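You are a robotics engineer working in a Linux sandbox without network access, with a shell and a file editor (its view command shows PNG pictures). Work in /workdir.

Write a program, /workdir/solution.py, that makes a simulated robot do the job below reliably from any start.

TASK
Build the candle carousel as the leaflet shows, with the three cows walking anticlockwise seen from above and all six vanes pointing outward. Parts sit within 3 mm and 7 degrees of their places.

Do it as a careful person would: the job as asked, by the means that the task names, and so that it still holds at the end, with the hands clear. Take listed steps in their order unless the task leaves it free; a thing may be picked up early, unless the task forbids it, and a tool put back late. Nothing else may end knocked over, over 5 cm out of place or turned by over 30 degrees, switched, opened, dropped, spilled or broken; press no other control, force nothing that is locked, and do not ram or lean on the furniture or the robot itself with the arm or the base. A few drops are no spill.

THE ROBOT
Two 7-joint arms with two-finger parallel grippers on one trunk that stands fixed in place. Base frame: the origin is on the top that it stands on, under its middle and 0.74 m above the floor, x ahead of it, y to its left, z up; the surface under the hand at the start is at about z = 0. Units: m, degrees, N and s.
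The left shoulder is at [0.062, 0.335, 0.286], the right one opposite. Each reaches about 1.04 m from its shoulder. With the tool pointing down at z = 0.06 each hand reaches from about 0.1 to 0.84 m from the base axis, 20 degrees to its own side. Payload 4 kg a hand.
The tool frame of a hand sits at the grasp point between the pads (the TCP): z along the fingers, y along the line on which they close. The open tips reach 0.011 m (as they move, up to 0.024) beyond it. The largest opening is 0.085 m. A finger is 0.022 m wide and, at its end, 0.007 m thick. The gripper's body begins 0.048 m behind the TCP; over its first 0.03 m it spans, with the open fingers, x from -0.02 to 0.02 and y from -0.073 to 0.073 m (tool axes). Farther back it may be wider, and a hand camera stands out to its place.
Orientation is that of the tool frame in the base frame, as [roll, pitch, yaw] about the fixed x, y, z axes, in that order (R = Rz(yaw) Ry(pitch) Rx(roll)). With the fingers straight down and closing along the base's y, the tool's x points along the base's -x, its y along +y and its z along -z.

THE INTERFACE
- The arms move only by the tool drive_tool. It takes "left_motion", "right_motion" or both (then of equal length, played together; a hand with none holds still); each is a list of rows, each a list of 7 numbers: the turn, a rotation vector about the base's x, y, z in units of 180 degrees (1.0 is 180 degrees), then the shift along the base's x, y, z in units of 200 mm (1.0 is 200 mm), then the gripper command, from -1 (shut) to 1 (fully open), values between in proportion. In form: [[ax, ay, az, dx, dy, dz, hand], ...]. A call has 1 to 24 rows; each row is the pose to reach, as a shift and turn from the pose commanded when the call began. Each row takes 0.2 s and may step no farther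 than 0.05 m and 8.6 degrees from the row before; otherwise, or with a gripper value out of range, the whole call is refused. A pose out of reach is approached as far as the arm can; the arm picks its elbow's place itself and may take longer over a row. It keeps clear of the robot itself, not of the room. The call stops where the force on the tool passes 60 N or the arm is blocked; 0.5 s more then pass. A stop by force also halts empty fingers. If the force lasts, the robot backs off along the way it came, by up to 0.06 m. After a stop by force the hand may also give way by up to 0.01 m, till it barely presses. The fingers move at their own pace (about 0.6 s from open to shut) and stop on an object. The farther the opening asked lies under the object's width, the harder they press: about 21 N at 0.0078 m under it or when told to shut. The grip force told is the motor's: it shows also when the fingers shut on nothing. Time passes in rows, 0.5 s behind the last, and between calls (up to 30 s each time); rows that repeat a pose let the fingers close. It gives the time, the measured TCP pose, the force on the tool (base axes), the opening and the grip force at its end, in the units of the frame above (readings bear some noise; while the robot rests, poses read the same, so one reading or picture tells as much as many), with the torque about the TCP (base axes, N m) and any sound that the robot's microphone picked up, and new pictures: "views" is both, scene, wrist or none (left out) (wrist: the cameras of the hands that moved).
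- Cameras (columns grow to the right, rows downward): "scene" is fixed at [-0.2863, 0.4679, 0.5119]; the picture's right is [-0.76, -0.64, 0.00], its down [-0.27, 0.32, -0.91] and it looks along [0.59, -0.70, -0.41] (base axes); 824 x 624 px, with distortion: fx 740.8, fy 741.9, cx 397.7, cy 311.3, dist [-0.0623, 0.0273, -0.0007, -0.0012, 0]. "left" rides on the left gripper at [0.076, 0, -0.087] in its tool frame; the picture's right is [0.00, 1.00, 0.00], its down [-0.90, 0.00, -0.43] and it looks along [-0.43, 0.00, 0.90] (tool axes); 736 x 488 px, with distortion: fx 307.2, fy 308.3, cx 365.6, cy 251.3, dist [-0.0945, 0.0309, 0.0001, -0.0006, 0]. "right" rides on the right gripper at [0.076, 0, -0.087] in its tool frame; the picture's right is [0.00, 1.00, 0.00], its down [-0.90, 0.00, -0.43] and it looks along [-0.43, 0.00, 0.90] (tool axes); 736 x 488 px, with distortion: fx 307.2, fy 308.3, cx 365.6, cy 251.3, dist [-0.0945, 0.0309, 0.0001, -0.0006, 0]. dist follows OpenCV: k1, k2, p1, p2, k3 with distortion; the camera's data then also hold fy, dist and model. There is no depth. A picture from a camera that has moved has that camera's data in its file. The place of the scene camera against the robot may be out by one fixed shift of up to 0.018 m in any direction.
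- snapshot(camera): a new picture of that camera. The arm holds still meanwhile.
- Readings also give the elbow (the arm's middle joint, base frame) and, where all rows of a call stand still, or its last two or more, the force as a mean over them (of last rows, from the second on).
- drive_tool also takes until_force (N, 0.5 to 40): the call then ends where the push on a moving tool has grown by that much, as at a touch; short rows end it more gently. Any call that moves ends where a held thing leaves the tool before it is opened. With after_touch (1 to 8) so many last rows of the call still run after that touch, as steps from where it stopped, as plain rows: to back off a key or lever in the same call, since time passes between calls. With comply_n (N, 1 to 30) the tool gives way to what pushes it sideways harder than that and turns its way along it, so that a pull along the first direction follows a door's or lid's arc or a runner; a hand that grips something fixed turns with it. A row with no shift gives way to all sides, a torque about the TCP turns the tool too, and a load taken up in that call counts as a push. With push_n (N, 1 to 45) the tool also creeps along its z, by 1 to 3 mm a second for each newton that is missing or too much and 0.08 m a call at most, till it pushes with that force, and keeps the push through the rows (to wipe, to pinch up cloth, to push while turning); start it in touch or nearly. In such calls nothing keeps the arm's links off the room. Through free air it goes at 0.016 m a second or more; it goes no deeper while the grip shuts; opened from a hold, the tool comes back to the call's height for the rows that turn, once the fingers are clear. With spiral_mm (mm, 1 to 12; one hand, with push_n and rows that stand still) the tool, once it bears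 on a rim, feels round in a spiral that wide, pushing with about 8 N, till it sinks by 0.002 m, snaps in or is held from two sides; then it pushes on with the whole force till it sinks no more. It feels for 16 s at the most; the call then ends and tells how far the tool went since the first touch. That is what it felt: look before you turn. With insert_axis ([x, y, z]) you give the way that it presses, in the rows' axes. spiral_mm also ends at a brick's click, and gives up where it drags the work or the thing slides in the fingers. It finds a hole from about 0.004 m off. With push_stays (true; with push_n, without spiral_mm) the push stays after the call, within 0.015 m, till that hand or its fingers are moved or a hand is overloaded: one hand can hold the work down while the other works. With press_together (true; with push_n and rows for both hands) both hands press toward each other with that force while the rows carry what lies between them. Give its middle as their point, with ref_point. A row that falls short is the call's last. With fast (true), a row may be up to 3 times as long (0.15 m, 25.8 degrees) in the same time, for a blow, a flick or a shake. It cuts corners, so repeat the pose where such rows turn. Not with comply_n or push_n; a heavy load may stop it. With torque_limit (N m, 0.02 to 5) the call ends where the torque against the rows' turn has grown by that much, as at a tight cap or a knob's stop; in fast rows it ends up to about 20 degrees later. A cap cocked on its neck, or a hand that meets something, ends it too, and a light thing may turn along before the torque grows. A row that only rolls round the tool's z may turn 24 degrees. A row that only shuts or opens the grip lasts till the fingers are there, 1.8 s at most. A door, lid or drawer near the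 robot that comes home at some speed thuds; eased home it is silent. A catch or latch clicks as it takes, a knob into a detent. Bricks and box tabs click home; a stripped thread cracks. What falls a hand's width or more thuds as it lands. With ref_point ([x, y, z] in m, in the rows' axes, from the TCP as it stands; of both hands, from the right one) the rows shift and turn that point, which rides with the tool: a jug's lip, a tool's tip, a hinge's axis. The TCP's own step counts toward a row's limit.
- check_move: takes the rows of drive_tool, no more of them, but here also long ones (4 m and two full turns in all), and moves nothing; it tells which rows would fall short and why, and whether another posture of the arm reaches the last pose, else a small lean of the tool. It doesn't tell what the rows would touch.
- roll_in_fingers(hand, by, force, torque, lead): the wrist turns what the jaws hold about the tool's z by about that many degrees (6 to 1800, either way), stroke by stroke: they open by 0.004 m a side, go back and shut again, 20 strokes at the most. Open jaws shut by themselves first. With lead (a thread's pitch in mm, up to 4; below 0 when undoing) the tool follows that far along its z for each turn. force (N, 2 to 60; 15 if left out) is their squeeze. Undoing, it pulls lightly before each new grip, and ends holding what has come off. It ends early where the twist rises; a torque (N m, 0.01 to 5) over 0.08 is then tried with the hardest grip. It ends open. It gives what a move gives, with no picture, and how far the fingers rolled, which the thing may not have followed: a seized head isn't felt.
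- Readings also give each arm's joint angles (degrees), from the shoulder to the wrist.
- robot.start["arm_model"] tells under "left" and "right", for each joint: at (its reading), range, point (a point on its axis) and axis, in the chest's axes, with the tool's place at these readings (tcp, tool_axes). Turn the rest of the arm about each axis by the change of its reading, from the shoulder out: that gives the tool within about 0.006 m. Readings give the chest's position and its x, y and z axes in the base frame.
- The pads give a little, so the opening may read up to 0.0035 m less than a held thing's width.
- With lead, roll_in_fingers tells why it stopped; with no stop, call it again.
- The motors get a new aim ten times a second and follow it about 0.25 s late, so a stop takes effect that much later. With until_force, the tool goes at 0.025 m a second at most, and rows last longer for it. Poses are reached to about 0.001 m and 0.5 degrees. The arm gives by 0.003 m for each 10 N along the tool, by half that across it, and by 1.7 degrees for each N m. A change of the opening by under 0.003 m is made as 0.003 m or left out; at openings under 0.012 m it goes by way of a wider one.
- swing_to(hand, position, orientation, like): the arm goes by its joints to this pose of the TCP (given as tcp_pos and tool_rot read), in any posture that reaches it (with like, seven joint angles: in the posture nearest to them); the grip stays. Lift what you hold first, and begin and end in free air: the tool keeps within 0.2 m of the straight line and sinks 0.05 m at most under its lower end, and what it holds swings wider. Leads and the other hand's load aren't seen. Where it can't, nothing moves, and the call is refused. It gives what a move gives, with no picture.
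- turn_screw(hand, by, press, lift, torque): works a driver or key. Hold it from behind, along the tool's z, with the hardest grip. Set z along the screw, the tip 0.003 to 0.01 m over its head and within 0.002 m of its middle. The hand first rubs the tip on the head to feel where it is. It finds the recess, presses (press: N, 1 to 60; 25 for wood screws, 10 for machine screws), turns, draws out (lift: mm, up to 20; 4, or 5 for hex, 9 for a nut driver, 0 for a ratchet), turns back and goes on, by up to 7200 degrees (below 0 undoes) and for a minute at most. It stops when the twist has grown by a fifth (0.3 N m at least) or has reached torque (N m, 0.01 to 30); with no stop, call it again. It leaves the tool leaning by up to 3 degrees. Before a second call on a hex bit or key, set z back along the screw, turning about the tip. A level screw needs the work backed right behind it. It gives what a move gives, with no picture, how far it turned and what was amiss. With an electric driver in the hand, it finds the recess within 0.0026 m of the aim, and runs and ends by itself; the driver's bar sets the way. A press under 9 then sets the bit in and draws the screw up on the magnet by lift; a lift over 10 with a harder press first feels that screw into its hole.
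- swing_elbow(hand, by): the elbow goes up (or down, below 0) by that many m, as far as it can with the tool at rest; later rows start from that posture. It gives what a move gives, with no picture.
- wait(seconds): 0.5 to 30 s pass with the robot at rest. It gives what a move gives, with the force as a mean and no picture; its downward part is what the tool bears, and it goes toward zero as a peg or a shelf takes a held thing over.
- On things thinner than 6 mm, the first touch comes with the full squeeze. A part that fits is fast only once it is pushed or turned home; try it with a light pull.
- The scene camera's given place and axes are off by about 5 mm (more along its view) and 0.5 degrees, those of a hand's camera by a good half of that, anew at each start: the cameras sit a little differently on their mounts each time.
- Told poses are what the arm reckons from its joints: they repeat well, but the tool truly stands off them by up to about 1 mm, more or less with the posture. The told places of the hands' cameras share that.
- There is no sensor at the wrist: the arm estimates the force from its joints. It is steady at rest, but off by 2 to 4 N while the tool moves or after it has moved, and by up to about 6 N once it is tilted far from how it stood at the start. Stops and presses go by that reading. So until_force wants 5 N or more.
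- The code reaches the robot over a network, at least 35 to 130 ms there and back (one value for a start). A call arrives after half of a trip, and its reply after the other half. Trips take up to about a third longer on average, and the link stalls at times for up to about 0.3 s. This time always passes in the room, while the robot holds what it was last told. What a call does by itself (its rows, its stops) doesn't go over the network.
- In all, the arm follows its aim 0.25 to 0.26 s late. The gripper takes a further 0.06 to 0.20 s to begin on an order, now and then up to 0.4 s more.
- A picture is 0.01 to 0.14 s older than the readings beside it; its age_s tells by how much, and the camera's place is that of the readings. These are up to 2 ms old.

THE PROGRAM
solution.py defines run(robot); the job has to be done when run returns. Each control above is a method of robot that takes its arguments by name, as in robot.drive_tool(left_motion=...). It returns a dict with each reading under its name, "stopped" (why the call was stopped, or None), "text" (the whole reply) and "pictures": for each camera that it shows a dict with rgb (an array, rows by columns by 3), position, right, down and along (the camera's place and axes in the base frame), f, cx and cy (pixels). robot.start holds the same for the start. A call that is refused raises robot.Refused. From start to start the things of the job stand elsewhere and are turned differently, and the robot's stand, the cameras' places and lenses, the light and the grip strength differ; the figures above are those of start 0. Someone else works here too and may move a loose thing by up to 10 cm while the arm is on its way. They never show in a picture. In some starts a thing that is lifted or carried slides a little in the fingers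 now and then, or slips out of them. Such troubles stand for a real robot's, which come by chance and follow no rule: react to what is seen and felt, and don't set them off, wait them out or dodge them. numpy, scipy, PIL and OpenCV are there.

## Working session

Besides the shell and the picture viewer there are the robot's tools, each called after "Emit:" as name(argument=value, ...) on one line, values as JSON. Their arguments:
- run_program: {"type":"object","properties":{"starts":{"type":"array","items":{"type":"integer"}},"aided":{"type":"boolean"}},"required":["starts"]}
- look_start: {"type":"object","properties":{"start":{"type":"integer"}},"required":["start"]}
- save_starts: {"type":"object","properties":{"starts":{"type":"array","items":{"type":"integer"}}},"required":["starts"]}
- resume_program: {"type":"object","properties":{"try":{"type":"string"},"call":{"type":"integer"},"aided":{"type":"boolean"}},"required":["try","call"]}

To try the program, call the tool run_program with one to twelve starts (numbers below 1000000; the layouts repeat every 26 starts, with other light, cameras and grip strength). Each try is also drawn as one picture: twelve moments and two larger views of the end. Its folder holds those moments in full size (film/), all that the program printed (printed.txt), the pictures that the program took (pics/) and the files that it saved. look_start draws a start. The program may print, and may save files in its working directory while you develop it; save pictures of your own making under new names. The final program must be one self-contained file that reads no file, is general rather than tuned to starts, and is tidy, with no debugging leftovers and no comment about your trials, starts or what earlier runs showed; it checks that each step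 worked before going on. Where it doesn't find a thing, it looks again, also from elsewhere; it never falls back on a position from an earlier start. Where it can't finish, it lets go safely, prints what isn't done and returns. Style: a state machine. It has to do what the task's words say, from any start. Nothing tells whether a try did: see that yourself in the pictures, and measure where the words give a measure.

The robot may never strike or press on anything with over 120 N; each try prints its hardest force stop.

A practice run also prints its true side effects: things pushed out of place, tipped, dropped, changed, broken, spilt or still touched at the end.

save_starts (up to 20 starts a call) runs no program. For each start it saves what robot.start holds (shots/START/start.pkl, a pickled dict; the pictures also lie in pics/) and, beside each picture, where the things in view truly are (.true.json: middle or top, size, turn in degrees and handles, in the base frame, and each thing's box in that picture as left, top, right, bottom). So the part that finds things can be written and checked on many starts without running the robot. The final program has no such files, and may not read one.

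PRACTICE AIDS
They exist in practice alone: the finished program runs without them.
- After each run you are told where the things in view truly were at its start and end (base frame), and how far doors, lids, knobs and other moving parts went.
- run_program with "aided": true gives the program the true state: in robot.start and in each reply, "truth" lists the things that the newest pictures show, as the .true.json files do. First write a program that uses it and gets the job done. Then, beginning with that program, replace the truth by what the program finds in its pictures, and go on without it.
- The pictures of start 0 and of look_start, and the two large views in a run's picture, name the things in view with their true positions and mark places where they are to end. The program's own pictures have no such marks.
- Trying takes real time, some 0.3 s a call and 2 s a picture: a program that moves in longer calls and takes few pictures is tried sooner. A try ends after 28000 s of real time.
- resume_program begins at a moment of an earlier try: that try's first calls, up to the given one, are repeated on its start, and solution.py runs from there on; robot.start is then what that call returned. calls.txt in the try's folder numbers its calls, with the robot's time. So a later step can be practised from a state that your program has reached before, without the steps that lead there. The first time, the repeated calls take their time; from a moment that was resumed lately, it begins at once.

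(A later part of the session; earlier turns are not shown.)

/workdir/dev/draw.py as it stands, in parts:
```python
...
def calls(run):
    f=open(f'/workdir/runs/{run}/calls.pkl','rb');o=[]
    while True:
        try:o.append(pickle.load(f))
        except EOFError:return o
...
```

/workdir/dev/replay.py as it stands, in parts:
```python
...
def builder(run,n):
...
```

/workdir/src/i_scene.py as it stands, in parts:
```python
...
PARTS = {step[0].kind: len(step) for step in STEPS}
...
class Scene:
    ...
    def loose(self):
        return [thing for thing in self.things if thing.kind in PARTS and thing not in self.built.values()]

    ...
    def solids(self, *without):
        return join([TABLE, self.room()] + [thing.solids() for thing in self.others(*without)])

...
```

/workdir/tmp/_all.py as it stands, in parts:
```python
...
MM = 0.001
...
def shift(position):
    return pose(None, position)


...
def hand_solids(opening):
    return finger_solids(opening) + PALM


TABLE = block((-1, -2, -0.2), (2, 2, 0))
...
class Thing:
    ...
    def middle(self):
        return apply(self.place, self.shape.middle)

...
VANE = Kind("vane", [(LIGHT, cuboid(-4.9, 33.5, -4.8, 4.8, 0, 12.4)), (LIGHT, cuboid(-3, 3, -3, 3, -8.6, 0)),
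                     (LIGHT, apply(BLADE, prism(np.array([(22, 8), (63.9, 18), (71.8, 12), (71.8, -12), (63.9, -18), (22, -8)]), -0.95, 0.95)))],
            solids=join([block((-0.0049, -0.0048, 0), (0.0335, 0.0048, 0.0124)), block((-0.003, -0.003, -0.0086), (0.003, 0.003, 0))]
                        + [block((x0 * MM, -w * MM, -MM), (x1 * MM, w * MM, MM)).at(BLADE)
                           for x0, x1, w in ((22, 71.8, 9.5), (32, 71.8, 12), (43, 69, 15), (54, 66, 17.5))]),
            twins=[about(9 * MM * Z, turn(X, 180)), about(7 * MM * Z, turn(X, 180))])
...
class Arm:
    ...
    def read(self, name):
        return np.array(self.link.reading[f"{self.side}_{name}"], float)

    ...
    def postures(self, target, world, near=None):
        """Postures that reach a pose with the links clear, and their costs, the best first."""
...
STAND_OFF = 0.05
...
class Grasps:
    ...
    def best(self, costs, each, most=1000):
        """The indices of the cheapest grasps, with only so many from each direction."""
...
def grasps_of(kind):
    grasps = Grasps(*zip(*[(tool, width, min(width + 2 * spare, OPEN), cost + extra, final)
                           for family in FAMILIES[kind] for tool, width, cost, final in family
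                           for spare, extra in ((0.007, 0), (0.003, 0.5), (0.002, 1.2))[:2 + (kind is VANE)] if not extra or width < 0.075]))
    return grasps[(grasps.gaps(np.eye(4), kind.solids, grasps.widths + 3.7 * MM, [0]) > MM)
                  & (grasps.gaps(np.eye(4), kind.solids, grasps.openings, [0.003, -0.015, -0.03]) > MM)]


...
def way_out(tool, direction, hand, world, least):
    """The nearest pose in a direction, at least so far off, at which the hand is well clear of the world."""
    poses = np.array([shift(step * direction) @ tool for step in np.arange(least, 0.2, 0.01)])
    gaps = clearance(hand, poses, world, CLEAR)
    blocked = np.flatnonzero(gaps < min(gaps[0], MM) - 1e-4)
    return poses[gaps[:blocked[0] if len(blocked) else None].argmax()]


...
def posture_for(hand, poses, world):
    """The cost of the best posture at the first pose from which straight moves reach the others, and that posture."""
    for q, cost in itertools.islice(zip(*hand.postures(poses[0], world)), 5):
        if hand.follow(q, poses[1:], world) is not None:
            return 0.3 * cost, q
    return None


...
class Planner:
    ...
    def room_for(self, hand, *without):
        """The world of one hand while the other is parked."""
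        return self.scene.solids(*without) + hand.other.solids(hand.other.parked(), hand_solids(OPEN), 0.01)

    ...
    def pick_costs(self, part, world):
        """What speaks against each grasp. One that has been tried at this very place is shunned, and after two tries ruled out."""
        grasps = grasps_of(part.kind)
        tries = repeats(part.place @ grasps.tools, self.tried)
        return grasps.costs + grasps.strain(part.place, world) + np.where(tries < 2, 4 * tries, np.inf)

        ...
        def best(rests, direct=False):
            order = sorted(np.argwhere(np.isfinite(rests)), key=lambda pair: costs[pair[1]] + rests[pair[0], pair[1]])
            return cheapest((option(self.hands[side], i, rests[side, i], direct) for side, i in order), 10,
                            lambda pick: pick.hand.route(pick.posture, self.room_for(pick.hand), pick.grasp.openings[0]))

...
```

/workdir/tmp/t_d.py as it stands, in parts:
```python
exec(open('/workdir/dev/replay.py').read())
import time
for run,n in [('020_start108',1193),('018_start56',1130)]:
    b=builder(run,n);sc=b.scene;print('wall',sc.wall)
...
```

Emit:
run_program(starts=[134,56,30,4,108,125,27,42,86,122,119,87])

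```text
start 134: the program ran to its end; ended at 549 s after 320 calls; force stops 0; side effects: mill vane is still touched; picture: runs/024_start134/film.png
truly, at the start (base frame, m): carousel base middle [0.232, -0.13, 0.009], turned -90.0 degrees; carousel platter middle [0.171, 0.128, 0.083], turned 139.0 degrees; wooden cow middle [0.131, -0.234, 0.007], turned -51.0 degrees; wooden cow middle [0.152, -0.278, 0.02], turned -28.0 degrees; wooden cow middle [0.307, -0.236, 0.007], turned 78.0 degrees; carousel pillar middle [0.39, -0.344, 0.082], turned -100.0 degrees; carousel candle middle [0.237, -0.367, 0.045], turned -91.0 degrees; carousel pillar middle [0.38, -0.4, 0.082], turned -100.0 degrees; carousel candle middle [0.297, -0.369, 0.045], turned -91.0 degrees; carousel crossbar middle [0.303, 0.14, 0.006], turned -107.0 degrees; carousel hub middle [0.081, -0.143, 0.013], turned -141.0 degrees; carousel vane middle [0.413, 0.152, 0.01], turned 164.0 degrees; carousel vane middle [0.304, 0.139, 0.017], turned 0.0 degrees; carousel vane middle [0.33, 0.097, 0.023], turned -17.0 degrees; carousel vane middle [0.394, -0.096, 0.029], turned 0.0 degrees; carousel vane middle [0.302, -0.033, 0.01], turned -12.0 degrees
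truly, at the end (base frame, m): carousel base middle [0.233, -0.13, 0.009], turned -90.0 degrees; carousel platter middle [0.171, 0.128, 0.083], turned 139.0 degrees; wooden cow middle [0.131, -0.234, 0.007], turned -51.0 degrees; wooden cow middle [0.152, -0.278, 0.02], turned -28.0 degrees; wooden cow middle [0.307, -0.236, 0.007], turned 78.0 degrees; carousel pillar middle [0.233, -0.061, 0.076], turned 78.0 degrees; carousel candle middle [0.302, -0.13, 0.039], turned 90.0 degrees; carousel pillar middle [0.233, -0.199, 0.076], turned -160.0 degrees; carousel candle middle [0.164, -0.131, 0.039], turned 178.0 degrees; carousel crossbar middle [0.303, 0.14, 0.006], turned -107.0 degrees; carousel hub middle [0.081, -0.143, 0.013], turned -141.0 degrees; carousel vane middle [0.413, 0.152, 0.01], turned 164.0 degrees; carousel vane middle [0.304, 0.139, 0.017], turned 0.0 degrees; carousel vane middle [0.33, 0.097, 0.023], turned -17.0 degrees; carousel vane middle [0.394, -0.096, 0.029], turned 0.0 degrees; carousel vane middle [0.302, -0.033, 0.01], turned -12.0 degrees
DRAG vane rake lean 32 from [ 212. -446.    7.] way [-41.  34.] moved [-35.  40.   2.] 
DRAG vane rake lean 32 from [ 178. -406.    9.] way [ 41. -34.] moved [ 2. -3.  3.] NOT DONE
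DRAG vane rake lean 18 from [ 180. -409.   12.] way [ 14. -24.] moved [  2. -17.  -3.] 
DRAG vane rake lean 32 from [ 182. -426.    9.] way [93.  0.] moved [ 76. -20.  23.] 
PICKED at 549.3 picks 11
built 4 troubles 0 calls 320 real 932 MB 293

start 56: the program ran to its end; ended at 474 s after 274 calls; force stops 0; side effects: mill vane is still touched; picture: runs/024_start56/film.png
truly, at the start (base frame, m): carousel base middle [0.232, -0.13, 0.009], turned -90.0 degrees; carousel platter middle [0.171, 0.128, 0.083], turned 139.0 degrees; wooden cow middle [0.13, -0.234, 0.007], turned -51.0 degrees; wooden cow middle [0.152, -0.278, 0.02], turned -28.0 degrees; wooden cow middle [0.307, -0.236, 0.007], turned 78.0 degrees; carousel pillar middle [0.39, -0.344, 0.082], turned -100.0 degrees; carousel candle middle [0.237, -0.367, 0.045], turned -91.0 degrees; carousel pillar middle [0.38, -0.4, 0.082], turned -100.0 degrees; carousel candle middle [0.297, -0.369, 0.045], turned -91.0 degrees; carousel crossbar middle [0.303, 0.14, 0.006], turned -107.0 degrees; carousel hub middle [0.08, -0.143, 0.013], turned -141.0 degrees; carousel vane middle [0.413, 0.151, 0.01], turned 164.0 degrees; carousel vane middle [0.304, 0.139, 0.017], turned -1.0 degrees; carousel vane middle [0.33, 0.097, 0.023], turned -17.0 degrees; carousel vane middle [0.393, -0.097, 0.029], turned 0.0 degrees; carousel vane middle [0.302, -0.034, 0.01], turned -12.0 degrees
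truly, at the end (base frame, m): carousel base middle [0.232, -0.13, 0.009], turned -90.0 degrees; carousel platter middle [0.171, 0.128, 0.083], turned 139.0 degrees; wooden cow middle [0.13, -0.234, 0.007], turned -51.0 degrees; wooden cow middle [0.152, -0.278, 0.02], turned -28.0 degrees; wooden cow middle [0.307, -0.236, 0.007], turned 78.0 degrees; carousel pillar middle [0.232, -0.061, 0.076], turned -102.0 degrees; carousel candle middle [0.301, -0.13, 0.039], turned 29.0 degrees; carousel pillar middle [0.232, -0.199, 0.076], turned 21.0 degrees; carousel candle middle [0.163, -0.13, 0.039], turned -30.0 degrees; carousel crossbar middle [0.303, 0.14, 0.006], turned -107.0 degrees; carousel hub middle [0.08, -0.143, 0.013], turned -141.0 degrees; carousel vane middle [0.413, 0.151, 0.01], turned 164.0 degrees; carousel vane middle [0.304, 0.139, 0.017], turned -1.0 degrees; carousel vane middle [0.33, 0.097, 0.023], turned -17.0 degrees; carousel vane middle [0.393, -0.097, 0.029], turned 0.0 degrees; carousel vane middle [0.302, -0.034, 0.01], turned -12.0 degrees
DRAG vane rake lean 32 from [ 213. -445.    7.] way [-5. 28.] moved [ 2. 15. -0.] 
PICKED at 474.3 picks 6
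built 4 troubles 0 calls 274 real 795 MB 293

start 30: the program ran to its end; ended at 489 s after 269 calls; force stops 0; side effects: mill vane is still touched; picture: runs/024_start30/film.png
truly, at the start (base frame, m): carousel base middle [0.232, -0.13, 0.009], turned -90.0 degrees; carousel platter middle [0.171, 0.128, 0.083], turned 139.0 degrees; wooden cow middle [0.13, -0.234, 0.007], turned -51.0 degrees; wooden cow middle [0.152, -0.278, 0.02], turned -28.0 degrees; wooden cow middle [0.307, -0.236, 0.007], turned 78.0 degrees; carousel pillar middle [0.39, -0.344, 0.082], turned -100.0 degrees; carousel candle middle [0.237, -0.367, 0.045], turned -91.0 degrees; carousel pillar middle [0.38, -0.4, 0.082], turned -100.0 degrees; carousel candle middle [0.297, -0.369, 0.045], turned -91.0 degrees; carousel crossbar middle [0.303, 0.14, 0.006], turned -107.0 degrees; carousel hub middle [0.08, -0.143, 0.013], turned -141.0 degrees; carousel vane middle [0.413, 0.151, 0.01], turned 164.0 degrees; carousel vane middle [0.304, 0.139, 0.017], turned -1.0 degrees; carousel vane middle [0.33, 0.097, 0.023], turned -17.0 degrees; carousel vane middle [0.393, -0.097, 0.029], turned 0.0 degrees; carousel vane middle [0.302, -0.034, 0.01], turned -12.0 degrees
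truly, at the end (base frame, m): carousel base middle [0.232, -0.13, 0.009], turned -90.0 degrees; carousel platter middle [0.171, 0.128, 0.083], turned 139.0 degrees; wooden cow middle [0.13, -0.234, 0.007], turned -51.0 degrees; wooden cow middle [0.152, -0.278, 0.02], turned -28.0 degrees; wooden cow middle [0.307, -0.236, 0.007], turned 78.0 degrees; carousel pillar middle [0.232, -0.061, 0.076], turned -11.0 degrees; carousel candle middle [0.301, -0.13, 0.039], turned 180.0 degrees; carousel pillar middle [0.232, -0.199, 0.076], turned 78.0 degrees; carousel crossbar middle [0.303, 0.14, 0.006], turned -107.0 degrees; carousel hub middle [0.08, -0.143, 0.013], turned -141.0 degrees; carousel vane middle [0.413, 0.151, 0.01], turned 164.0 degrees; carousel vane middle [0.304, 0.139, 0.017], turned -1.0 degrees; carousel vane middle [0.33, 0.097, 0.023], turned -17.0 degrees; carousel vane middle [0.393, -0.097, 0.029], turned 0.0 degrees; carousel vane middle [0.302, -0.034, 0.01], turned -12.0 degrees; carousel vane middle [0.213, -0.415, 0.05], turned -6.0 degrees
DRAG vane rake lean 32 from [ 212. -445.    8.] way [ 5. 28.] moved [ 2. 30.  3.] 
PICKED at 489.4 picks 6
built 4 troubles 0 calls 269 real 909 MB 294

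start 4: the program ran to its end; ended at 495 s after 272 calls; force stops 0; side effects: none; picture: runs/024_start4/film.png
truly, at the start (base frame, m): carousel base middle [0.232, -0.13, 0.009], turned -90.0 degrees; carousel platter middle [0.171, 0.128, 0.083], turned 139.0 degrees; wooden cow middle [0.13, -0.234, 0.007], turned -51.0 degrees; wooden cow middle [0.152, -0.278, 0.02], turned -28.0 degrees; wooden cow middle [0.307, -0.236, 0.007], turned 78.0 degrees; carousel pillar middle [0.39, -0.344, 0.082], turned -100.0 degrees; carousel candle middle [0.237, -0.367, 0.045], turned -91.0 degrees; carousel pillar middle [0.38, -0.4, 0.082], turned -100.0 degrees; carousel candle middle [0.297, -0.369, 0.045], turned -91.0 degrees; carousel crossbar middle [0.303, 0.14, 0.006], turned -107.0 degrees; carousel hub middle [0.08, -0.143, 0.013], turned -141.0 degrees; carousel vane middle [0.413, 0.151, 0.01], turned 164.0 degrees; carousel vane middle [0.304, 0.139, 0.017], turned -1.0 degrees; carousel vane middle [0.33, 0.097, 0.023], turned -17.0 degrees; carousel vane middle [0.393, -0.097, 0.029], turned 0.0 degrees; carousel vane middle [0.302, -0.034, 0.01], turned -12.0 degrees
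truly, at the end (base frame, m): carousel base middle [0.232, -0.13, 0.009], turned -90.0 degrees; carousel platter middle [0.171, 0.128, 0.083], turned 139.0 degrees; wooden cow middle [0.13, -0.234, 0.007], turned -51.0 degrees; wooden cow middle [0.152, -0.278, 0.02], turned -28.0 degrees; wooden cow middle [0.307, -0.236, 0.007], turned 78.0 degrees; carousel pillar middle [0.232, -0.061, 0.076], turned 48.0 degrees; carousel candle middle [0.163, -0.13, 0.039], turned -91.0 degrees; carousel pillar middle [0.232, -0.199, 0.076], turned -100.0 degrees; carousel candle middle [0.301, -0.13, 0.039], turned -61.0 degrees; carousel crossbar middle [0.303, 0.14, 0.006], turned -107.0 degrees; carousel hub middle [0.08, -0.143, 0.013], turned -141.0 degrees; carousel vane middle [0.413, 0.151, 0.01], turned 164.0 degrees; carousel vane middle [0.304, 0.139, 0.017], turned -1.0 degrees; carousel vane middle [0.33, 0.097, 0.023], turned -17.0 degrees; carousel vane middle [0.393, -0.097, 0.029], turned 0.0 degrees; carousel vane middle [0.302, -0.034, 0.01], turned -12.0 degrees
DRAG vane rake lean 32 from [ 212. -445.    8.] way [-41.  34.] moved [-42.  32.  -1.] 
DRAG vane rake lean 32 from [ 169. -413.    7.] way [-53.   0.] moved [-43.   1.   1.] 
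NO PLAN
built 4 troubles 0 calls 272 real 873 MB 294

start 108: the program ran to its end; ended at 472 s after 278 calls; force stops 0; side effects: mill vane is still touched; picture: runs/024_start108/film.png
truly, at the start (base frame, m): carousel base middle [0.232, -0.13, 0.009], turned -90.0 degrees; carousel platter middle [0.171, 0.128, 0.083], turned 139.0 degrees; wooden cow middle [0.13, -0.234, 0.007], turned -51.0 degrees; wooden cow middle [0.152, -0.278, 0.02], turned -28.0 degrees; wooden cow middle [0.307, -0.236, 0.007], turned 78.0 degrees; carousel pillar middle [0.39, -0.344, 0.082], turned -100.0 degrees; carousel pillar middle [0.38, -0.4, 0.082], turned -100.0 degrees; carousel candle middle [0.297, -0.369, 0.045], turned -91.0 degrees; carousel crossbar middle [0.303, 0.14, 0.006], turned -107.0 degrees; carousel hub middle [0.08, -0.143, 0.013], turned -141.0 degrees; carousel vane middle [0.413, 0.151, 0.01], turned 164.0 degrees; carousel vane middle [0.304, 0.139, 0.017], turned -1.0 degrees; carousel vane middle [0.33, 0.097, 0.023], turned -17.0 degrees; carousel vane middle [0.393, -0.097, 0.029], turned 0.0 degrees; carousel vane middle [0.302, -0.034, 0.01], turned -12.0 degrees; carousel vane middle [0.212, -0.444, 0.007], turned -24.0 degrees
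truly, at the end (base frame, m): carousel base middle [0.232, -0.13, 0.009], turned -90.0 degrees; carousel platter middle [0.171, 0.128, 0.083], turned 139.0 degrees; wooden cow middle [0.13, -0.234, 0.007], turned -51.0 degrees; wooden cow middle [0.152, -0.278, 0.02], turned -28.0 degrees; wooden cow middle [0.307, -0.236, 0.007], turned 78.0 degrees; carousel pillar middle [0.232, -0.061, 0.076], turned -73.0 degrees; carousel candle middle [0.301, -0.13, 0.039], turned 29.0 degrees; carousel pillar middle [0.232, -0.199, 0.076], turned -10.0 degrees; carousel candle middle [0.163, -0.13, 0.039], turned 122.0 degrees; carousel crossbar middle [0.303, 0.14, 0.006], turned -107.0 degrees; carousel hub middle [0.08, -0.143, 0.013], turned -141.0 degrees; carousel vane middle [0.413, 0.151, 0.01], turned 164.0 degrees; carousel vane middle [0.304, 0.139, 0.017], turned -1.0 degrees; carousel vane middle [0.33, 0.097, 0.023], turned -17.0 degrees; carousel vane middle [0.393, -0.097, 0.029], turned 0.0 degrees; carousel vane middle [0.302, -0.034, 0.01], turned -12.0 degrees
DRAG vane rake lean 32 from [ 212. -444.    7.] way [-41.  34.] moved [-21.  12.  15.] 
PICKED at 471.6 picks 7
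built 4 troubles 0 calls 278 real 828 MB 294

start 125: the program ran to its end; ended at 396 s after 162 calls; force stops 0; side effects: none; picture: runs/024_start125/film.png
truly, at the start (base frame, m): carousel base middle [0.282, -0.08, 0.009], turned -90.0 degrees; carousel platter middle [0.184, 0.087, 0.093], turned -71.0 degrees; wooden cow middle [0.228, -0.255, 0.02], turned 22.0 degrees; wooden cow middle [0.256, -0.322, 0.02], turned 28.0 degrees; wooden cow middle [0.451, -0.371, 0.02], turned -171.0 degrees; carousel pillar middle [0.454, -0.265, 0.082], turned -95.0 degrees; carousel candle middle [0.307, -0.314, 0.045], turned -88.0 degrees; carousel pillar middle [0.45, -0.321, 0.082], turned -95.0 degrees; carousel candle middle [0.367, -0.311, 0.045], turned -88.0 degrees; carousel crossbar middle [0.321, 0.142, 0.006], turned -94.0 degrees; carousel hub middle [0.13, -0.06, 0.013], turned -176.0 degrees; carousel vane middle [0.383, 0.239, 0.007], turned 168.0 degrees; carousel vane middle [0.401, 0.174, 0.01], turned 11.0 degrees; carousel vane middle [0.362, -0.156, 0.009], turned -141.0 degrees; carousel vane middle [0.484, 0.232, 0.01], turned 86.0 degrees; carousel vane middle [0.184, -0.192, 0.01], turned -176.0 degrees
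truly, at the end (base frame, m): carousel base middle [0.28, -0.08, 0.009], turned -89.0 degrees; carousel platter middle [0.184, 0.087, 0.093], turned -71.0 degrees; wooden cow middle [0.228, -0.255, 0.02], turned 22.0 degrees; wooden cow middle [0.256, -0.322, 0.02], turned 28.0 degrees; wooden cow middle [0.451, -0.371, 0.02], turned -171.0 degrees; carousel pillar middle [0.454, -0.265, 0.082], turned -95.0 degrees; carousel candle middle [0.307, -0.314, 0.045], turned -88.0 degrees; carousel pillar middle [0.45, -0.321, 0.082], turned -95.0 degrees; carousel candle middle [0.367, -0.311, 0.045], turned -88.0 degrees; carousel crossbar middle [0.321, 0.142, 0.006], turned -94.0 degrees; carousel hub middle [0.13, -0.06, 0.013], turned -176.0 degrees; carousel vane middle [0.382, 0.219, 0.007], turned -179.0 degrees; carousel vane middle [0.401, 0.174, 0.01], turned 11.0 degrees; carousel vane middle [0.362, -0.156, 0.009], turned -141.0 degrees; carousel vane middle [0.453, 0.223, 0.01], turned 104.0 degrees; carousel vane middle [0.174, -0.173, 0.007], turned -166.0 degrees
DRAG vane rake lean 32 from [ 362. -155.    9.] way [-14. -24.] moved [-0. -1.  1.] 
Setback: the left hand met something.
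DRAG vane rake lean 0 from [382. 240.   9.] way [ 14. -24.] moved [ -1. -21.  -0.] 
DRAG vane rake lean 0 from [ 184. -192.   11.] way [-14.  24.] moved [-11.  18.  -2.] 
DRAG vane rake lean 0 from [483. 233.  11.] way [-26. -10.] moved [-29. -10.   7.] 
DRAG vane rake lean 0 from [331.  -3.  16.] way [-41.  34.] moved [-27.  29.  -4.] 
built 0 troubles 1 calls 162 real 644 MB 295

start 27: the program ran to its end; ended at 399 s after 174 calls; force stops 0; side effects: none; picture: runs/024_start27/film.png
truly, at the start (base frame, m): carousel base middle [0.282, -0.08, 0.009], turned -90.0 degrees; carousel platter middle [0.32, 0.11, 0.077], turned -58.0 degrees; wooden cow middle [0.338, -0.182, 0.016], turned 161.0 degrees; wooden cow middle [0.211, -0.211, 0.02], turned -163.0 degrees; wooden cow middle [0.36, -0.401, 0.02], turned 25.0 degrees; carousel pillar middle [0.436, -0.27, 0.082], turned -85.0 degrees; carousel candle middle [0.297, -0.298, 0.045], turned -90.0 degrees; carousel pillar middle [0.442, -0.326, 0.082], turned -85.0 degrees; carousel candle middle [0.357, -0.298, 0.045], turned -90.0 degrees; carousel crossbar middle [0.439, 0.231, 0.006], turned 32.0 degrees; carousel hub middle [0.146, 0.043, 0.013], turned -74.0 degrees; carousel vane middle [0.476, 0.22, 0.017], turned -43.0 degrees; carousel vane middle [0.377, -0.036, 0.007], turned 88.0 degrees; carousel vane middle [0.16, 0.182, 0.01], turned 87.0 degrees; carousel vane middle [0.443, -0.047, 0.029], turned 0.0 degrees; carousel vane middle [0.443, -0.11, 0.029], turned 0.0 degrees
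truly, at the end (base frame, m): carousel base middle [0.282, -0.08, 0.009], turned -90.0 degrees; carousel platter middle [0.32, 0.11, 0.077], turned -58.0 degrees; wooden cow middle [0.339, -0.183, 0.015], turned 160.0 degrees; wooden cow middle [0.201, -0.219, 0.02], turned -155.0 degrees; wooden cow middle [0.36, -0.401, 0.02], turned 25.0 degrees; carousel pillar middle [0.436, -0.27, 0.082], turned -85.0 degrees; carousel candle middle [0.299, -0.305, 0.045], turned -88.0 degrees; carousel pillar middle [0.442, -0.326, 0.082], turned -85.0 degrees; carousel candle middle [0.359, -0.303, 0.045], turned -88.0 degrees; carousel crossbar middle [0.439, 0.23, 0.006], turned 32.0 degrees; carousel hub middle [0.146, 0.043, 0.013], turned -74.0 degrees; carousel vane middle [0.476, 0.213, 0.015], turned -43.0 degrees; carousel vane middle [0.376, -0.035, 0.007], turned 88.0 degrees; carousel vane middle [0.176, 0.159, 0.01], turned 91.0 degrees; carousel vane middle [0.443, -0.047, 0.029], turned 0.0 degrees; carousel vane middle [0.443, -0.11, 0.029], turned 0.0 degrees
DRAG vane rake lean 0 from [ 222. -159.   10.] way [-50.  18.] moved [-26. -10.   6.] 
DRAG vane pressed lean 0 from [376. -36.   8.] way [ 4. 25.] moved [-2.  1. -1.] 
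DRAG vane rake lean 18 from [159. 182.  11.] way [ 27. -46.] moved [ 17. -24.  -1.] 
DRAG vane pressed lean 0 from [475. 221.  17.] way [ -9. -49.] moved [-1. -8. -1.] 
DRAG cow rake lean 0 from [ 337. -182.   16.] way [28.  0.] moved [-0. -0.  1.] 
Setback: the left hand met something.
built 0 troubles 1 calls 174 real 634 MB 294

start 42: the program ran to its end; ended at 288 s after 128 calls; force stops 0; side effects: none; picture: runs/024_start42/film.png
truly, at the start (base frame, m): carousel base middle [0.282, -0.08, 0.009], turned -90.0 degrees; carousel platter middle [0.277, 0.199, 0.082], turned -3.0 degrees; wooden cow middle [0.244, -0.248, 0.02], turned -89.0 degrees; wooden cow middle [0.307, -0.176, 0.02], turned -155.0 degrees; wooden cow middle [0.428, -0.369, 0.02], turned 17.0 degrees; carousel pillar middle [0.436, -0.239, 0.082], turned -83.0 degrees; carousel candle middle [0.297, -0.298, 0.045], turned -90.0 degrees; carousel pillar middle [0.442, -0.295, 0.082], turned -83.0 degrees; carousel candle middle [0.357, -0.298, 0.045], turned -90.0 degrees; carousel crossbar middle [0.448, 0.222, 0.006], turned -8.0 degrees; carousel hub middle [0.124, -0.065, 0.013], turned -115.0 degrees; carousel vane middle [0.359, 0.178, 0.01], turned 73.0 degrees; carousel vane middle [0.451, 0.196, 0.013], turned -48.0 degrees; carousel vane middle [0.325, -0.003, 0.014], turned -159.0 degrees; carousel vane middle [0.176, -0.137, 0.009], turned 98.0 degrees; carousel vane middle [0.384, -0.12, 0.018], turned 32.0 degrees
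truly, at the end (base frame, m): carousel base middle [0.282, -0.08, 0.009], turned -90.0 degrees; carousel platter middle [0.277, 0.199, 0.082], turned -3.0 degrees; wooden cow middle [0.244, -0.248, 0.02], turned -89.0 degrees; wooden cow middle [0.307, -0.176, 0.02], turned -155.0 degrees; wooden cow middle [0.428, -0.369, 0.02], turned 17.0 degrees; carousel pillar middle [0.436, -0.239, 0.082], turned -83.0 degrees; carousel candle middle [0.297, -0.298, 0.045], turned -90.0 degrees; carousel candle middle [0.357, -0.298, 0.045], turned -90.0 degrees; carousel hub middle [0.124, -0.065, 0.013], turned -115.0 degrees; carousel vane middle [0.36, 0.177, 0.01], turned 72.0 degrees; carousel vane middle [0.313, 0.006, 0.014], turned -137.0 degrees; carousel vane middle [0.178, -0.108, 0.009], turned 97.0 degrees; carousel vane middle [0.389, -0.129, 0.019], turned 19.0 degrees; carousel vane middle [0.334, -0.394, 0.007], turned -90.0 degrees; cow holder middle [0.327, -0.258, 0.012], turned -90.0 degrees; pillar holder middle [0.439, -0.267, 0.012], turned -83.0 degrees
DRAG vane rake lean 0 from [ 385. -120.   18.] way [ -5. -28.] moved [ 4. -9.  1.] 
DRAG vane pressed lean 0 from [452. 196.  13.] way [-25.   0.] moved [-18.  -5.   3.] 
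DRAG vane rake lean 0 from [ 176. -137.    8.] way [ 5. 28.] moved [ 1. 29. -1.] 
DRAG vane pressed lean 0 from [360. 177.  10.] way [-16. -89.] moved [ 2. -3.  9.] 
DRAG vane rake lean 32 from [326.  -4.  15.] way [-21.  18.] moved [-11.   8.  -0.] 
DRAG vane rake lean 18 from [ 343. -393.    7.] way [-26.  10.] moved [-9. -1.  1.] 
built 0 troubles 0 calls 128 real 557 MB 293

start 86: the program ran to its end; ended at 233 s after 91 calls; force stops 0; side effects: none; picture: runs/024_start86/film.png
truly, at the start (base frame, m): carousel base middle [0.282, -0.08, 0.009], turned -90.0 degrees; carousel platter middle [0.247, 0.164, 0.081], turned -5.0 degrees; wooden cow middle [0.123, -0.068, 0.02], turned -12.0 degrees; wooden cow middle [0.364, -0.148, 0.02], turned 119.0 degrees; wooden cow middle [0.369, -0.356, 0.02], turned -105.0 degrees; carousel pillar middle [0.429, -0.264, 0.082], turned -86.0 degrees; carousel candle middle [0.265, -0.296, 0.045], turned -90.0 degrees; carousel pillar middle [0.433, -0.32, 0.082], turned -86.0 degrees; carousel candle middle [0.325, -0.296, 0.045], turned -90.0 degrees; carousel crossbar middle [0.398, 0.214, 0.006], turned -170.0 degrees; carousel hub middle [0.131, 0.035, 0.013], turned -172.0 degrees; carousel vane middle [0.444, 0.142, 0.029], turned 0.0 degrees; carousel vane middle [0.375, 0.054, 0.007], turned -113.0 degrees; carousel vane middle [0.356, 0.259, 0.01], turned 8.0 degrees; carousel vane middle [0.392, -0.045, 0.019], turned -36.0 degrees; carousel vane middle [0.136, -0.198, 0.01], turned -149.0 degrees
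truly, at the end (base frame, m): carousel base middle [0.282, -0.08, 0.009], turned -90.0 degrees; carousel platter middle [0.247, 0.164, 0.081], turned -5.0 degrees; wooden cow middle [0.123, -0.068, 0.02], turned -12.0 degrees; wooden cow middle [0.364, -0.148, 0.02], turned 119.0 degrees; carousel candle middle [0.265, -0.296, 0.045], turned -90.0 degrees; carousel pillar middle [0.433, -0.32, 0.082], turned -86.0 degrees; carousel crossbar middle [0.398, 0.213, 0.006], turned -169.0 degrees; carousel hub middle [0.131, 0.035, 0.013], turned -172.0 degrees; carousel vane middle [0.444, 0.142, 0.029], turned 0.0 degrees; carousel vane middle [0.375, 0.054, 0.007], turned -112.0 degrees; carousel vane middle [0.366, 0.238, 0.01], turned 17.0 degrees; carousel vane middle [0.392, -0.045, 0.019], turned -36.0 degrees; carousel vane middle [0.132, -0.18, 0.007], turned -141.0 degrees; amber pane middle [0.339, 0.387, 0.069], turned -90.0 degrees; lamp top frame middle [0.232, 0.259, 0.006], turned -81.0 degrees; amber pane middle [0.391, 0.387, 0.069], turned -90.0 degrees
DRAG vane pressed lean 0 from [375.  54.   8.] way [-23.  -9.] moved [-0. -0.  0.] 
DRAG vane rake lean 18 from [ 136. -199.    9.] way [27. 46.] moved [-6. 18. -2.] 
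DRAG vane rake lean 0 from [356. 260.  10.] way [  5. -28.] moved [ 10. -21.   1.] 
built 0 troubles 0 calls 91 real 447 MB 294

start 122: the program ran to its end; ended at 483 s after 185 calls; force stops 0; side effects: none; picture: runs/024_start122/film.png
truly, at the start (base frame, m): carousel base middle [0.282, -0.08, 0.009], turned -90.0 degrees; carousel platter middle [0.165, 0.116, 0.076], turned -54.0 degrees; wooden cow middle [0.156, -0.035, 0.02], turned -10.0 degrees; wooden cow middle [0.236, -0.191, 0.02], turned 115.0 degrees; wooden cow middle [0.488, -0.374, 0.02], turned 31.0 degrees; carousel pillar middle [0.446, -0.261, 0.082], turned -91.0 degrees; carousel candle middle [0.297, -0.298, 0.045], turned -90.0 degrees; carousel pillar middle [0.445, -0.317, 0.082], turned -91.0 degrees; carousel candle middle [0.357, -0.298, 0.045], turned -90.0 degrees; carousel crossbar middle [0.435, 0.237, 0.006], turned 147.0 degrees; carousel hub middle [0.163, 0.019, 0.013], turned -90.0 degrees; carousel vane middle [0.436, 0.19, 0.011], turned 0.0 degrees; carousel vane middle [0.357, 0.137, 0.01], turned -71.0 degrees; carousel vane middle [0.476, 0.048, 0.011], turned -112.0 degrees; carousel vane middle [0.267, 0.007, 0.022], turned -85.0 degrees; carousel vane middle [0.178, -0.1, 0.01], turned 85.0 degrees
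truly, at the end (base frame, m): carousel base middle [0.282, -0.08, 0.009], turned -90.0 degrees; carousel platter middle [0.165, 0.116, 0.076], turned -54.0 degrees; wooden cow middle [0.156, -0.035, 0.02], turned -10.0 degrees; wooden cow middle [0.236, -0.191, 0.02], turned 115.0 degrees; wooden cow middle [0.488, -0.374, 0.02], turned 31.0 degrees; carousel pillar middle [0.446, -0.261, 0.082], turned -91.0 degrees; carousel candle middle [0.297, -0.298, 0.045], turned -90.0 degrees; carousel pillar middle [0.445, -0.317, 0.082], turned -91.0 degrees; carousel candle middle [0.357, -0.298, 0.045], turned -90.0 degrees; carousel crossbar middle [0.435, 0.238, 0.006], turned 148.0 degrees; carousel hub middle [0.163, 0.019, 0.013], turned -90.0 degrees; carousel vane middle [0.431, 0.187, 0.011], turned 10.0 degrees; carousel vane middle [0.335, 0.072, 0.007], turned -66.0 degrees; carousel vane middle [0.476, 0.048, 0.011], turned -112.0 degrees; carousel vane middle [0.267, 0.007, 0.022], turned -85.0 degrees; carousel vane middle [0.178, -0.1, 0.01], turned 85.0 degrees
DRAG vane rake lean 0 from [476.  49.  12.] way [  5. -28.] moved [ 2.  3. 12.] NOT DONE
DRAG vane rake lean 18 from [177. -99.  10.] way [ -5. -28.] moved [0. 0. 0.] NOT DONE
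Setback: the vane is not where it was expected.
DRAG vane rake lean 0 from [357. 139.  11.] way [-16. -92.] moved [-25. -71.  -9.] 
DRAG vane rake lean 18 from [ 191. -282.    8.] way [16. 92.] moved [0. 0. 0.] NOT DONE
Setback: the vane is not where it was expected.
DRAG vane rake lean 0 from [436. 192.  13.] way [-26.  10.] moved [-9. -4. -4.] 
built 0 troubles 2 calls 185 real 769 MB 293

start 119: the program ran to its end; ended at 238 s after 101 calls; force stops 0; side effects: none; picture: runs/024_start119/film.png
truly, at the start (base frame, m): carousel base middle [0.282, -0.08, 0.009], turned -90.0 degrees; carousel platter middle [0.128, 0.198, 0.077], turned -143.0 degrees; wooden cow middle [0.259, 0.033, 0.02], turned 176.0 degrees; wooden cow middle [0.482, -0.366, 0.02], turned 134.0 degrees; wooden cow middle [0.345, 0.073, 0.02], turned 12.0 degrees; carousel pillar middle [0.453, -0.236, 0.082], turned -99.0 degrees; carousel candle middle [0.262, -0.323, 0.045], turned -113.0 degrees; carousel pillar middle [0.444, -0.291, 0.082], turned -99.0 degrees; carousel candle middle [0.317, -0.347, 0.045], turned -113.0 degrees; carousel crossbar middle [0.341, 0.166, 0.006], turned 106.0 degrees; carousel hub middle [0.139, -0.013, 0.013], turned -173.0 degrees; carousel vane middle [0.376, 0.182, 0.007], turned 86.0 degrees; carousel vane middle [0.444, 0.079, 0.029], turned 0.0 degrees; carousel vane middle [0.444, 0.016, 0.029], turned 0.0 degrees; carousel vane middle [0.483, 0.241, 0.007], turned 49.0 degrees; carousel vane middle [0.163, -0.127, 0.01], turned -68.0 degrees
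truly, at the end (base frame, m): carousel base middle [0.282, -0.08, 0.009], turned -90.0 degrees; carousel platter middle [0.128, 0.198, 0.077], turned -143.0 degrees; wooden cow middle [0.259, 0.033, 0.02], turned 176.0 degrees; wooden cow middle [0.482, -0.366, 0.02], turned 134.0 degrees; wooden cow middle [0.345, 0.073, 0.02], turned 12.0 degrees; carousel pillar middle [0.453, -0.236, 0.082], turned -99.0 degrees; carousel candle middle [0.262, -0.323, 0.045], turned -113.0 degrees; carousel pillar middle [0.444, -0.291, 0.082], turned -99.0 degrees; carousel candle middle [0.317, -0.347, 0.045], turned -113.0 degrees; carousel crossbar middle [0.341, 0.166, 0.006], turned 106.0 degrees; carousel hub middle [0.139, -0.013, 0.013], turned -173.0 degrees; carousel vane middle [0.376, 0.182, 0.007], turned 86.0 degrees; carousel vane middle [0.444, 0.079, 0.029], turned 0.0 degrees; carousel vane middle [0.444, 0.016, 0.029], turned 0.0 degrees; carousel vane middle [0.47, 0.232, 0.01], turned 45.0 degrees; carousel vane middle [0.18, -0.111, 0.01], turned -57.0 degrees
DRAG vane pressed lean 0 from [377. 182.   8.] way [ 4. 25.] moved [1. 1. 6.] 
DRAG vane rake lean 0 from [484. 241.   8.] way [-14. -24.] moved [-12.  -8.   4.] 
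DRAG vane pressed lean 0 from [ 368. -117.   11.] way [ -4. -25.] moved [-2. -5.  1.] 
DRAG vane rake lean 0 from [ 163. -127.   11.] way [14. 24.] moved [17. 15. -1.] 
built 0 troubles 0 calls 101 real 492 MB 294

start 87: the program ran to its end; ended at 512 s after 207 calls; force stops 0; side effects: none; picture: runs/024_start87/film.png
truly, at the start (base frame, m): carousel base middle [0.282, -0.08, 0.009], turned -90.0 degrees; carousel platter middle [0.31, 0.099, 0.083], turned -76.0 degrees; wooden cow middle [0.155, -0.071, 0.02], turned 55.0 degrees; wooden cow middle [0.097, -0.07, 0.02], turned -160.0 degrees; wooden cow middle [0.367, -0.347, 0.02], turned 5.0 degrees; carousel pillar middle [0.437, -0.255, 0.082], turned -84.0 degrees; carousel candle middle [0.301, -0.322, 0.045], turned -87.0 degrees; carousel pillar middle [0.443, -0.311, 0.082], turned -84.0 degrees; carousel candle middle [0.361, -0.319, 0.045], turned -87.0 degrees; carousel crossbar middle [0.322, 0.132, 0.006], turned -83.0 degrees; carousel hub middle [0.132, 0.019, 0.013], turned -147.0 degrees; carousel vane middle [0.172, 0.174, 0.009], turned -165.0 degrees; carousel vane middle [0.426, 0.256, 0.01], turned 48.0 degrees; carousel vane middle [0.419, 0.015, 0.029], turned 12.0 degrees; carousel vane middle [0.379, -0.112, 0.011], turned 78.0 degrees; carousel vane middle [0.185, -0.265, 0.01], turned 176.0 degrees
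truly, at the end (base frame, m): carousel base middle [0.282, -0.08, 0.009], turned -90.0 degrees; carousel platter middle [0.31, 0.099, 0.083], turned -76.0 degrees; wooden cow middle [0.155, -0.071, 0.02], turned 55.0 degrees; wooden cow middle [0.097, -0.07, 0.02], turned -160.0 degrees; wooden cow middle [0.367, -0.347, 0.02], turned 5.0 degrees; carousel pillar middle [0.437, -0.255, 0.082], turned -84.0 degrees; carousel candle middle [0.301, -0.322, 0.045], turned -87.0 degrees; carousel pillar middle [0.443, -0.311, 0.082], turned -84.0 degrees; carousel candle middle [0.361, -0.319, 0.045], turned -87.0 degrees; carousel crossbar middle [0.322, 0.132, 0.006], turned -83.0 degrees; carousel hub middle [0.132, 0.019, 0.013], turned -147.0 degrees; carousel vane middle [0.173, 0.174, 0.009], turned -165.0 degrees; carousel vane middle [0.386, 0.19, 0.007], turned 26.0 degrees; carousel vane middle [0.42, 0.015, 0.029], turned 12.0 degrees; carousel vane middle [0.379, -0.112, 0.011], turned 78.0 degrees; carousel vane middle [0.161, -0.221, 0.01], turned -134.0 degrees
DRAG vane rake lean 0 from [ 379. -111.   11.] way [ -5. -28.] moved [-1. -0.  1.] 
Setback: the left hand met something.
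DRAG vane rake lean 0 from [172. 176.   9.] way [28.  0.] moved [-0. -0.  1.] 
DRAG vane rake lean 18 from [ 185. -265.    9.] way [16. 92.] moved [16. 91.  2.] 
Setback: the vane is not where it was expected.
DRAG vane rake lean 0 from [426. 258.  11.] way [-47. -81.] moved [-41. -67.  -1.] 
built 0 troubles 2 calls 207 real 753 MB 292
```

```bash
cd /workdir; sed -n '/def find_room/,/def missing/p' src/i_scene.py; for s in 134 4; do grep -A40 -m1 "DRAG" runs/024_start$s/log.txt | grep -v CHOOSE | cut -c1-190; echo; done
cat > tmp/t_p.py <<'E'
exec(open('/workdir/dev/replay.py').read())
b=builder('020_start108',1193);sc=b.scene;pl=b.planner
part=[p for p in sc.loose() if p.kind is VANE][0]
for t in sc.things:
    if t.kind not in PARTS: print(t.kind.name,t.middle*1e3)
start=part.place
def report():
    costs=pl.pick_costs(part,sc.solids(part));G=grasps_of(VANE);ch=G.best(costs,4,160)
    out=[]
    for hand in b.hands:
        n=collections.Counter();best=9
        for i in ch[:60]:
            tool,world=part.place@G.tools[i],pl.room_for(hand,part)
            entry=way_out(tool,-tool[:3,2],hand_solids(G.openings[i]),sc.solids(),STAND_OFF)
            if not len(hand.postures(tool,TABLE)[0]): n['ik']+=1
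            elif not len(hand.postures(tool,world)[0]): n['gap']+=1
            elif not len(hand.postures(entry,world)[0]): n['entry']+=1
            elif not posture_for(hand,[entry,tool,shift(0.06*Z)@tool],world): n['follow']+=1
            else: n['ok']+=1;best=min(best,costs[i])
        out.append((hand.side[0],dict(n),round(float(best),1)))
    print((part.middle[:2]*1e3).round(),len(ch),f'{costs.min():.1f}',*out,flush=True)
for dx,dy in [(0,0),(0,10),(0,20),(-40,30),(-40,60),(-60,90),(40,0),(80,0),(80,10),(120,0),(0,-20),(0,-35),(80,-30)]:
    part.place=shift((dx*MM,dy*MM,0))@start;report()
E
export OPENBLAS_NUM_THREADS=1; timeout 550 python3 tmp/t_p.py
```

```text
    def find_room(self, views):
        """Learn how the cameras see and sit, and where the fixed things stand."""
        for lens in {view.lens for view in views}:
            lens.table_tone = table_tone([view for view in views if view.lens is lens])
        for stages in (CALIBRATION, CALIBRATION[1:]):
            marks = []
            for kind in (BASE, RACK, CANDLE_TRAY):
                marks.append(find_flat(kind, views, marks))
            calibrate(marks, views, marks, stages)
        self.wall, self.things = find_wall(views), find_leaflets(views)
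        self.things.append(find_flat(PANE_RACK, views, self.things + marks[:2]))

    def missing(self):
[267 429s 798r] DRAG left vane at [ 212.06 -445.66    7.38] way [-40.6   34.07   0.  ] cost 11.33 z[-0.   -0.53 -0.85]
[271 452s 816r]   sight vane (-0.9 -0.1 0.8 / -0.2 0.9 0.7) s0.74/c0.89 s0.74/c0.60 s0.74/c0.59
[280 465s 828r]   sight vane (4.1 0.5 6.6 / 170.6 7.2 28.3) s0.50/c0.59 s0.78/c0.59 s0.47/c0.54
[280 465s 838r] DRAG left vane at [ 177.5  -406.13    9.04] way [ 40.6  -34.07   0.  ] cost 12.74 z[-0.37 -0.37 -0.85]
[283 479s 850r]   sight vane (3.2 7.1 -2.2 / 3.8 -4.9 -4.0) s0.75/c0.85 s0.87/c0.82 s0.85/c0.83
[283 479s 860r] DRAG left vane at [ 179.58 -409.44   12.16] way [ 14.   -24.25   0.  ] cost 14.73 z[-0.22 -0.22 -0.95]
[286 494s 872r]   sight vane (1.0 0.1 -1.8 / 1.0 -1.4 0.3) s0.81/c0.84 s0.81/c0.85 s0.80/c0.84
[295 506s 884r]   sight vane (-10.9 -5.3 19.7 / 151.6 6.1 -20.7) s0.60/c0.72 s0.87/c0.91 s0.65/c0.85
[295 506s 891r] DRAG left vane at [ 181.6  -426.48    8.71] way [93.  0.  0.] cost 9.82 z[-0.37 -0.37 -0.85]
[298 516s 898r]   sight vane (0.7 -1.0 0.6 / -0.2 0.1 -0.0) s0.89/c0.92 s0.65/c0.76 s0.59/c0.90
[307 529s 911r]   sight vane (25.0 -54.4 11.0 / -43.6 25.7 101.7) s0.47/c0.58 s0.56/c0.81 s0.62/c0.79 s0.56/c0.76
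[307 529s 912r] PICK left vane ASIDE at [ 257.85 -446.96   31.37] up[-0.87  0.22 -0.44] cost 0.65 w10 o24 z[1. 0. 0.] x[-0.  0.  1.] tip[6.75 0.   6.25]
[311 535s 917r]   sight vane (49.2 49.8 34.5 / 75.3 -6.0 -88.0) s0.44/c0.34 s0.43/c0.63 s0.39/c0.75 s0.77/c0.95
[311 535s 918r] PICK left vane ASIDE at [ 232.01 -451.47   17.34] up[-0.01 -0.93  0.37] cost 1.04 w77 o85 z[ 0.    0.71 -0.71] x[0.   0.71 0.71] tip[33.45  4.24  4.11]
[314 540s 922r]   sight vane (0.1 2.1 -4.2 / -2.8 3.3 0.4) s0.78/c0.94 s0.64/c0.77 s0.61/c0.90
[314 540s 922r] PICK left vane ASIDE at [ 229.8  -455.73   12.73] up[-0.04 -0.95  0.32] cost 1.54 w77 o85 z[ 0.    0.71 -0.71] x[0.   0.71 0.71] tip[33.45  2.12  6.23]
[315 540s 924r]   sight vane (0.7 1.4 -3.6 / 0.2 -2.9 -1.1) s0.83/c0.96 s0.67/c0.78 s0.59/c0.93
[319 549s 931r] EXAMINE 
[320 549s 932r]   measure 1 vane (1.0 1.5 -1.9 / -3.4 -1.6 -2.4) s0.77/c0.81
[320 549s 932r] END 4

[243 415s 756r] DRAG left vane at [ 211.55 -445.21    7.89] way [-40.6   34.07   0.  ] cost 11.56 z[-0.   -0.53 -0.85]
[251 443s 777r]   sight vane (-0.6 -0.3 0.7 / -0.1 1.4 0.3) s0.75/c0.59 s0.76/c0.49 s0.75/c0.50
[260 456s 791r]   sight vane (0.2 -1.4 0.7 / 2.4 6.0 1.1) s0.69/c0.49 s0.71/c0.56 s0.70/c0.60 s0.58/c0.50
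[260 456s 824r] DRAG left vane at [ 169.41 -413.47    6.55] way [-53.   0.   0.] cost 12.38 z[-0.37 -0.37 -0.85]
[263 482s 843r]   sight vane (0.5 0.6 -2.2 / -3.2 -4.9 -3.3) s0.78/c0.68 s0.75/c0.70 s0.71/c0.68
[272 494s 856r]   sight vane (6.8 5.6 8.0 / 1.0 5.1 -4.6) s0.86/c0.95 s0.80/c0.95 s0.80/c0.95
[272 494s 873r] END 4

leaflet [ 539.  -114.   138.5]
leaflet [530.  474.  138.5]
pane rack [265.65 337.96  13.44]
base [ 232.37 -129.87    8.99]
vane rack [380.33 -64.96  11.83]
candle tray [ 268.2  -330.62   12.03]
pillar tray [ 384.99 -372.14   11.92]
lantern frame [162.2  182.     5.65]
platter stand [295.6  594.55  11.81]
[ 213. -444.] 20 3.6 ('l', {'ik': 20}, 9.0) ('r', {'ik': 20}, 9.0)
[ 213. -434.] 27 3.5 ('l', {'ik': 27}, 9.0) ('r', {'ik': 22, 'ok': 2, 'entry': 3}, 5.0)
[ 213. -424.] 30 3.6 ('l', {'ik': 30}, 9.0) ('r', {'ik': 22, 'ok': 8}, 5.0)
[ 173. -414.] 36 3.5 ('l', {'ik': 32, 'ok': 4}, 4.5) ('r', {'ik': 32, 'gap': 4}, 9.0)
[ 173. -384.] 40 3.5 ('l', {'ik': 38, 'ok': 2}, 4.6) ('r', {'ik': 32, 'ok': 8}, 5.8)
[ 153. -354.] 44 3.5 ('l', {'ik': 41, 'ok': 3}, 5.5) ('r', {'ik': 38, 'ok': 6}, 5.8)
[ 253. -444.] 18 3.6 ('l', {'ik': 18}, 9.0) ('r', {'ik': 18}, 9.0)
[ 293. -444.] 18 3.6 ('l', {'ik': 18}, 9.0) ('r', {'ik': 10, 'ok': 8}, 4.5)
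[ 293. -434.] 25 3.5 ('l', {'ik': 25}, 9.0) ('r', {'ik': 12, 'ok': 10, 'entry': 3}, 4.5)
[ 333. -444.] 18 3.6 ('l', {'ik': 18}, 9.0) ('r', {'ik': 10, 'ok': 8}, 4.5)
[ 213. -464.] 4 5.2 ('l', {'ik': 4}, 9.0) ('r', {'ik': 4}, 9.0)
[ 213. -479.] 2 5.2 ('l', {'ik': 2}, 9.0) ('r', {'ik': 2}, 9.0)
[ 293. -474.] 0 inf ('l', {}, 9.0) ('r', {}, 9.0)
```

```bash
cd /workdir && cat > tmp/t_c.py <<'E'
import pickle,sys,numpy as np,re
np.set_printoptions(precision=1,suppress=True,linewidth=200)
for s in sys.argv[2:]:
    d=f'runs/{sys.argv[1]}_start{s}';f=open(d+'/calls.pkl','rb');C={}
    while True:
        try: c=pickle.load(f);C[c[0]]=c
        except EOFError: break
    L=open(d+'/log.txt').read().split('\n')
    for i,l in enumerate(L):
        if ' DRAG ' in l:
            print(s,l[:150]);side=l.split('DRAG ')[1].split()[0]
            a=int(L[i+1][1:].split()[0]);b=int(next(x for x in L[i+1:] if 'CHOOSE' in x or 'TROUBLE' in x or 'END' in x)[1:].split()[0])
            for n in range(a+1,b+1):
                _,name,k,r=C[n]
                if name=='drive_tool' and (len(k[side+'_motion'])>1): print('    ',n,len(k[side+'_motion']),{x:round(y,1) for x,y in k.items() if 'motion' not in x},np.array(r[side+'_tcp_pos'])*1e3,'F',np.array(r[side+'_wrist_force']),(r['stopped'] or '')[:24])
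E
python3 tmp/t_c.py 024 27 119 87 | cut -c1-170
```

```text
27 [51 127s 303r] DRAG left vane at [ 222.02 -158.88   10.33] way [-49.8   18.13   0.  ] cost 4.82 z[-0. -0. -1.]
     56 10 {'until_force': 8} [ 265.7 -182.5   31. ] F [-0.2  0.1 -0.6] 
     61 14 {'until_force': 12} [ 215.5 -164.5   27.3] F [ 1.4  0.6 -1.3] 
     62 5 {} [ 216.2 -164.9   77.6] F [ 0.7 -0.3 -0.9] 
     67 10 {'until_force': 8} [374.3 -54.8  48.1] F [-0.5  0.1  0.2] 
     74 7 {'until_force': 12, 'push_n': 6.2} [379.5 -30.8  39.1] F [ 1.8 -1.5  4.5] 
     75 5 {} [378.2 -30.2  87.4] F [-0.4 -0.3 -0.5] Traceback (most recent call last):
  File "/workdir/tmp/t_c.py", line 15, in <module>
    if name=='drive_tool' and (len(k[side+'_motion'])>1): print('    ',n,len(k[side+'_motion']),{x:round(y,1) for x,y in k.items() if 'motion' not in x},np.array(r[side+'_tcp_pos'])*1e3,'F',np.array(r[side+'_wrist_force']),(r['stopped'] or '')[:24])
                                   ~^^^^^^^^^^^^^^^^
KeyError: 'left_motion'
```

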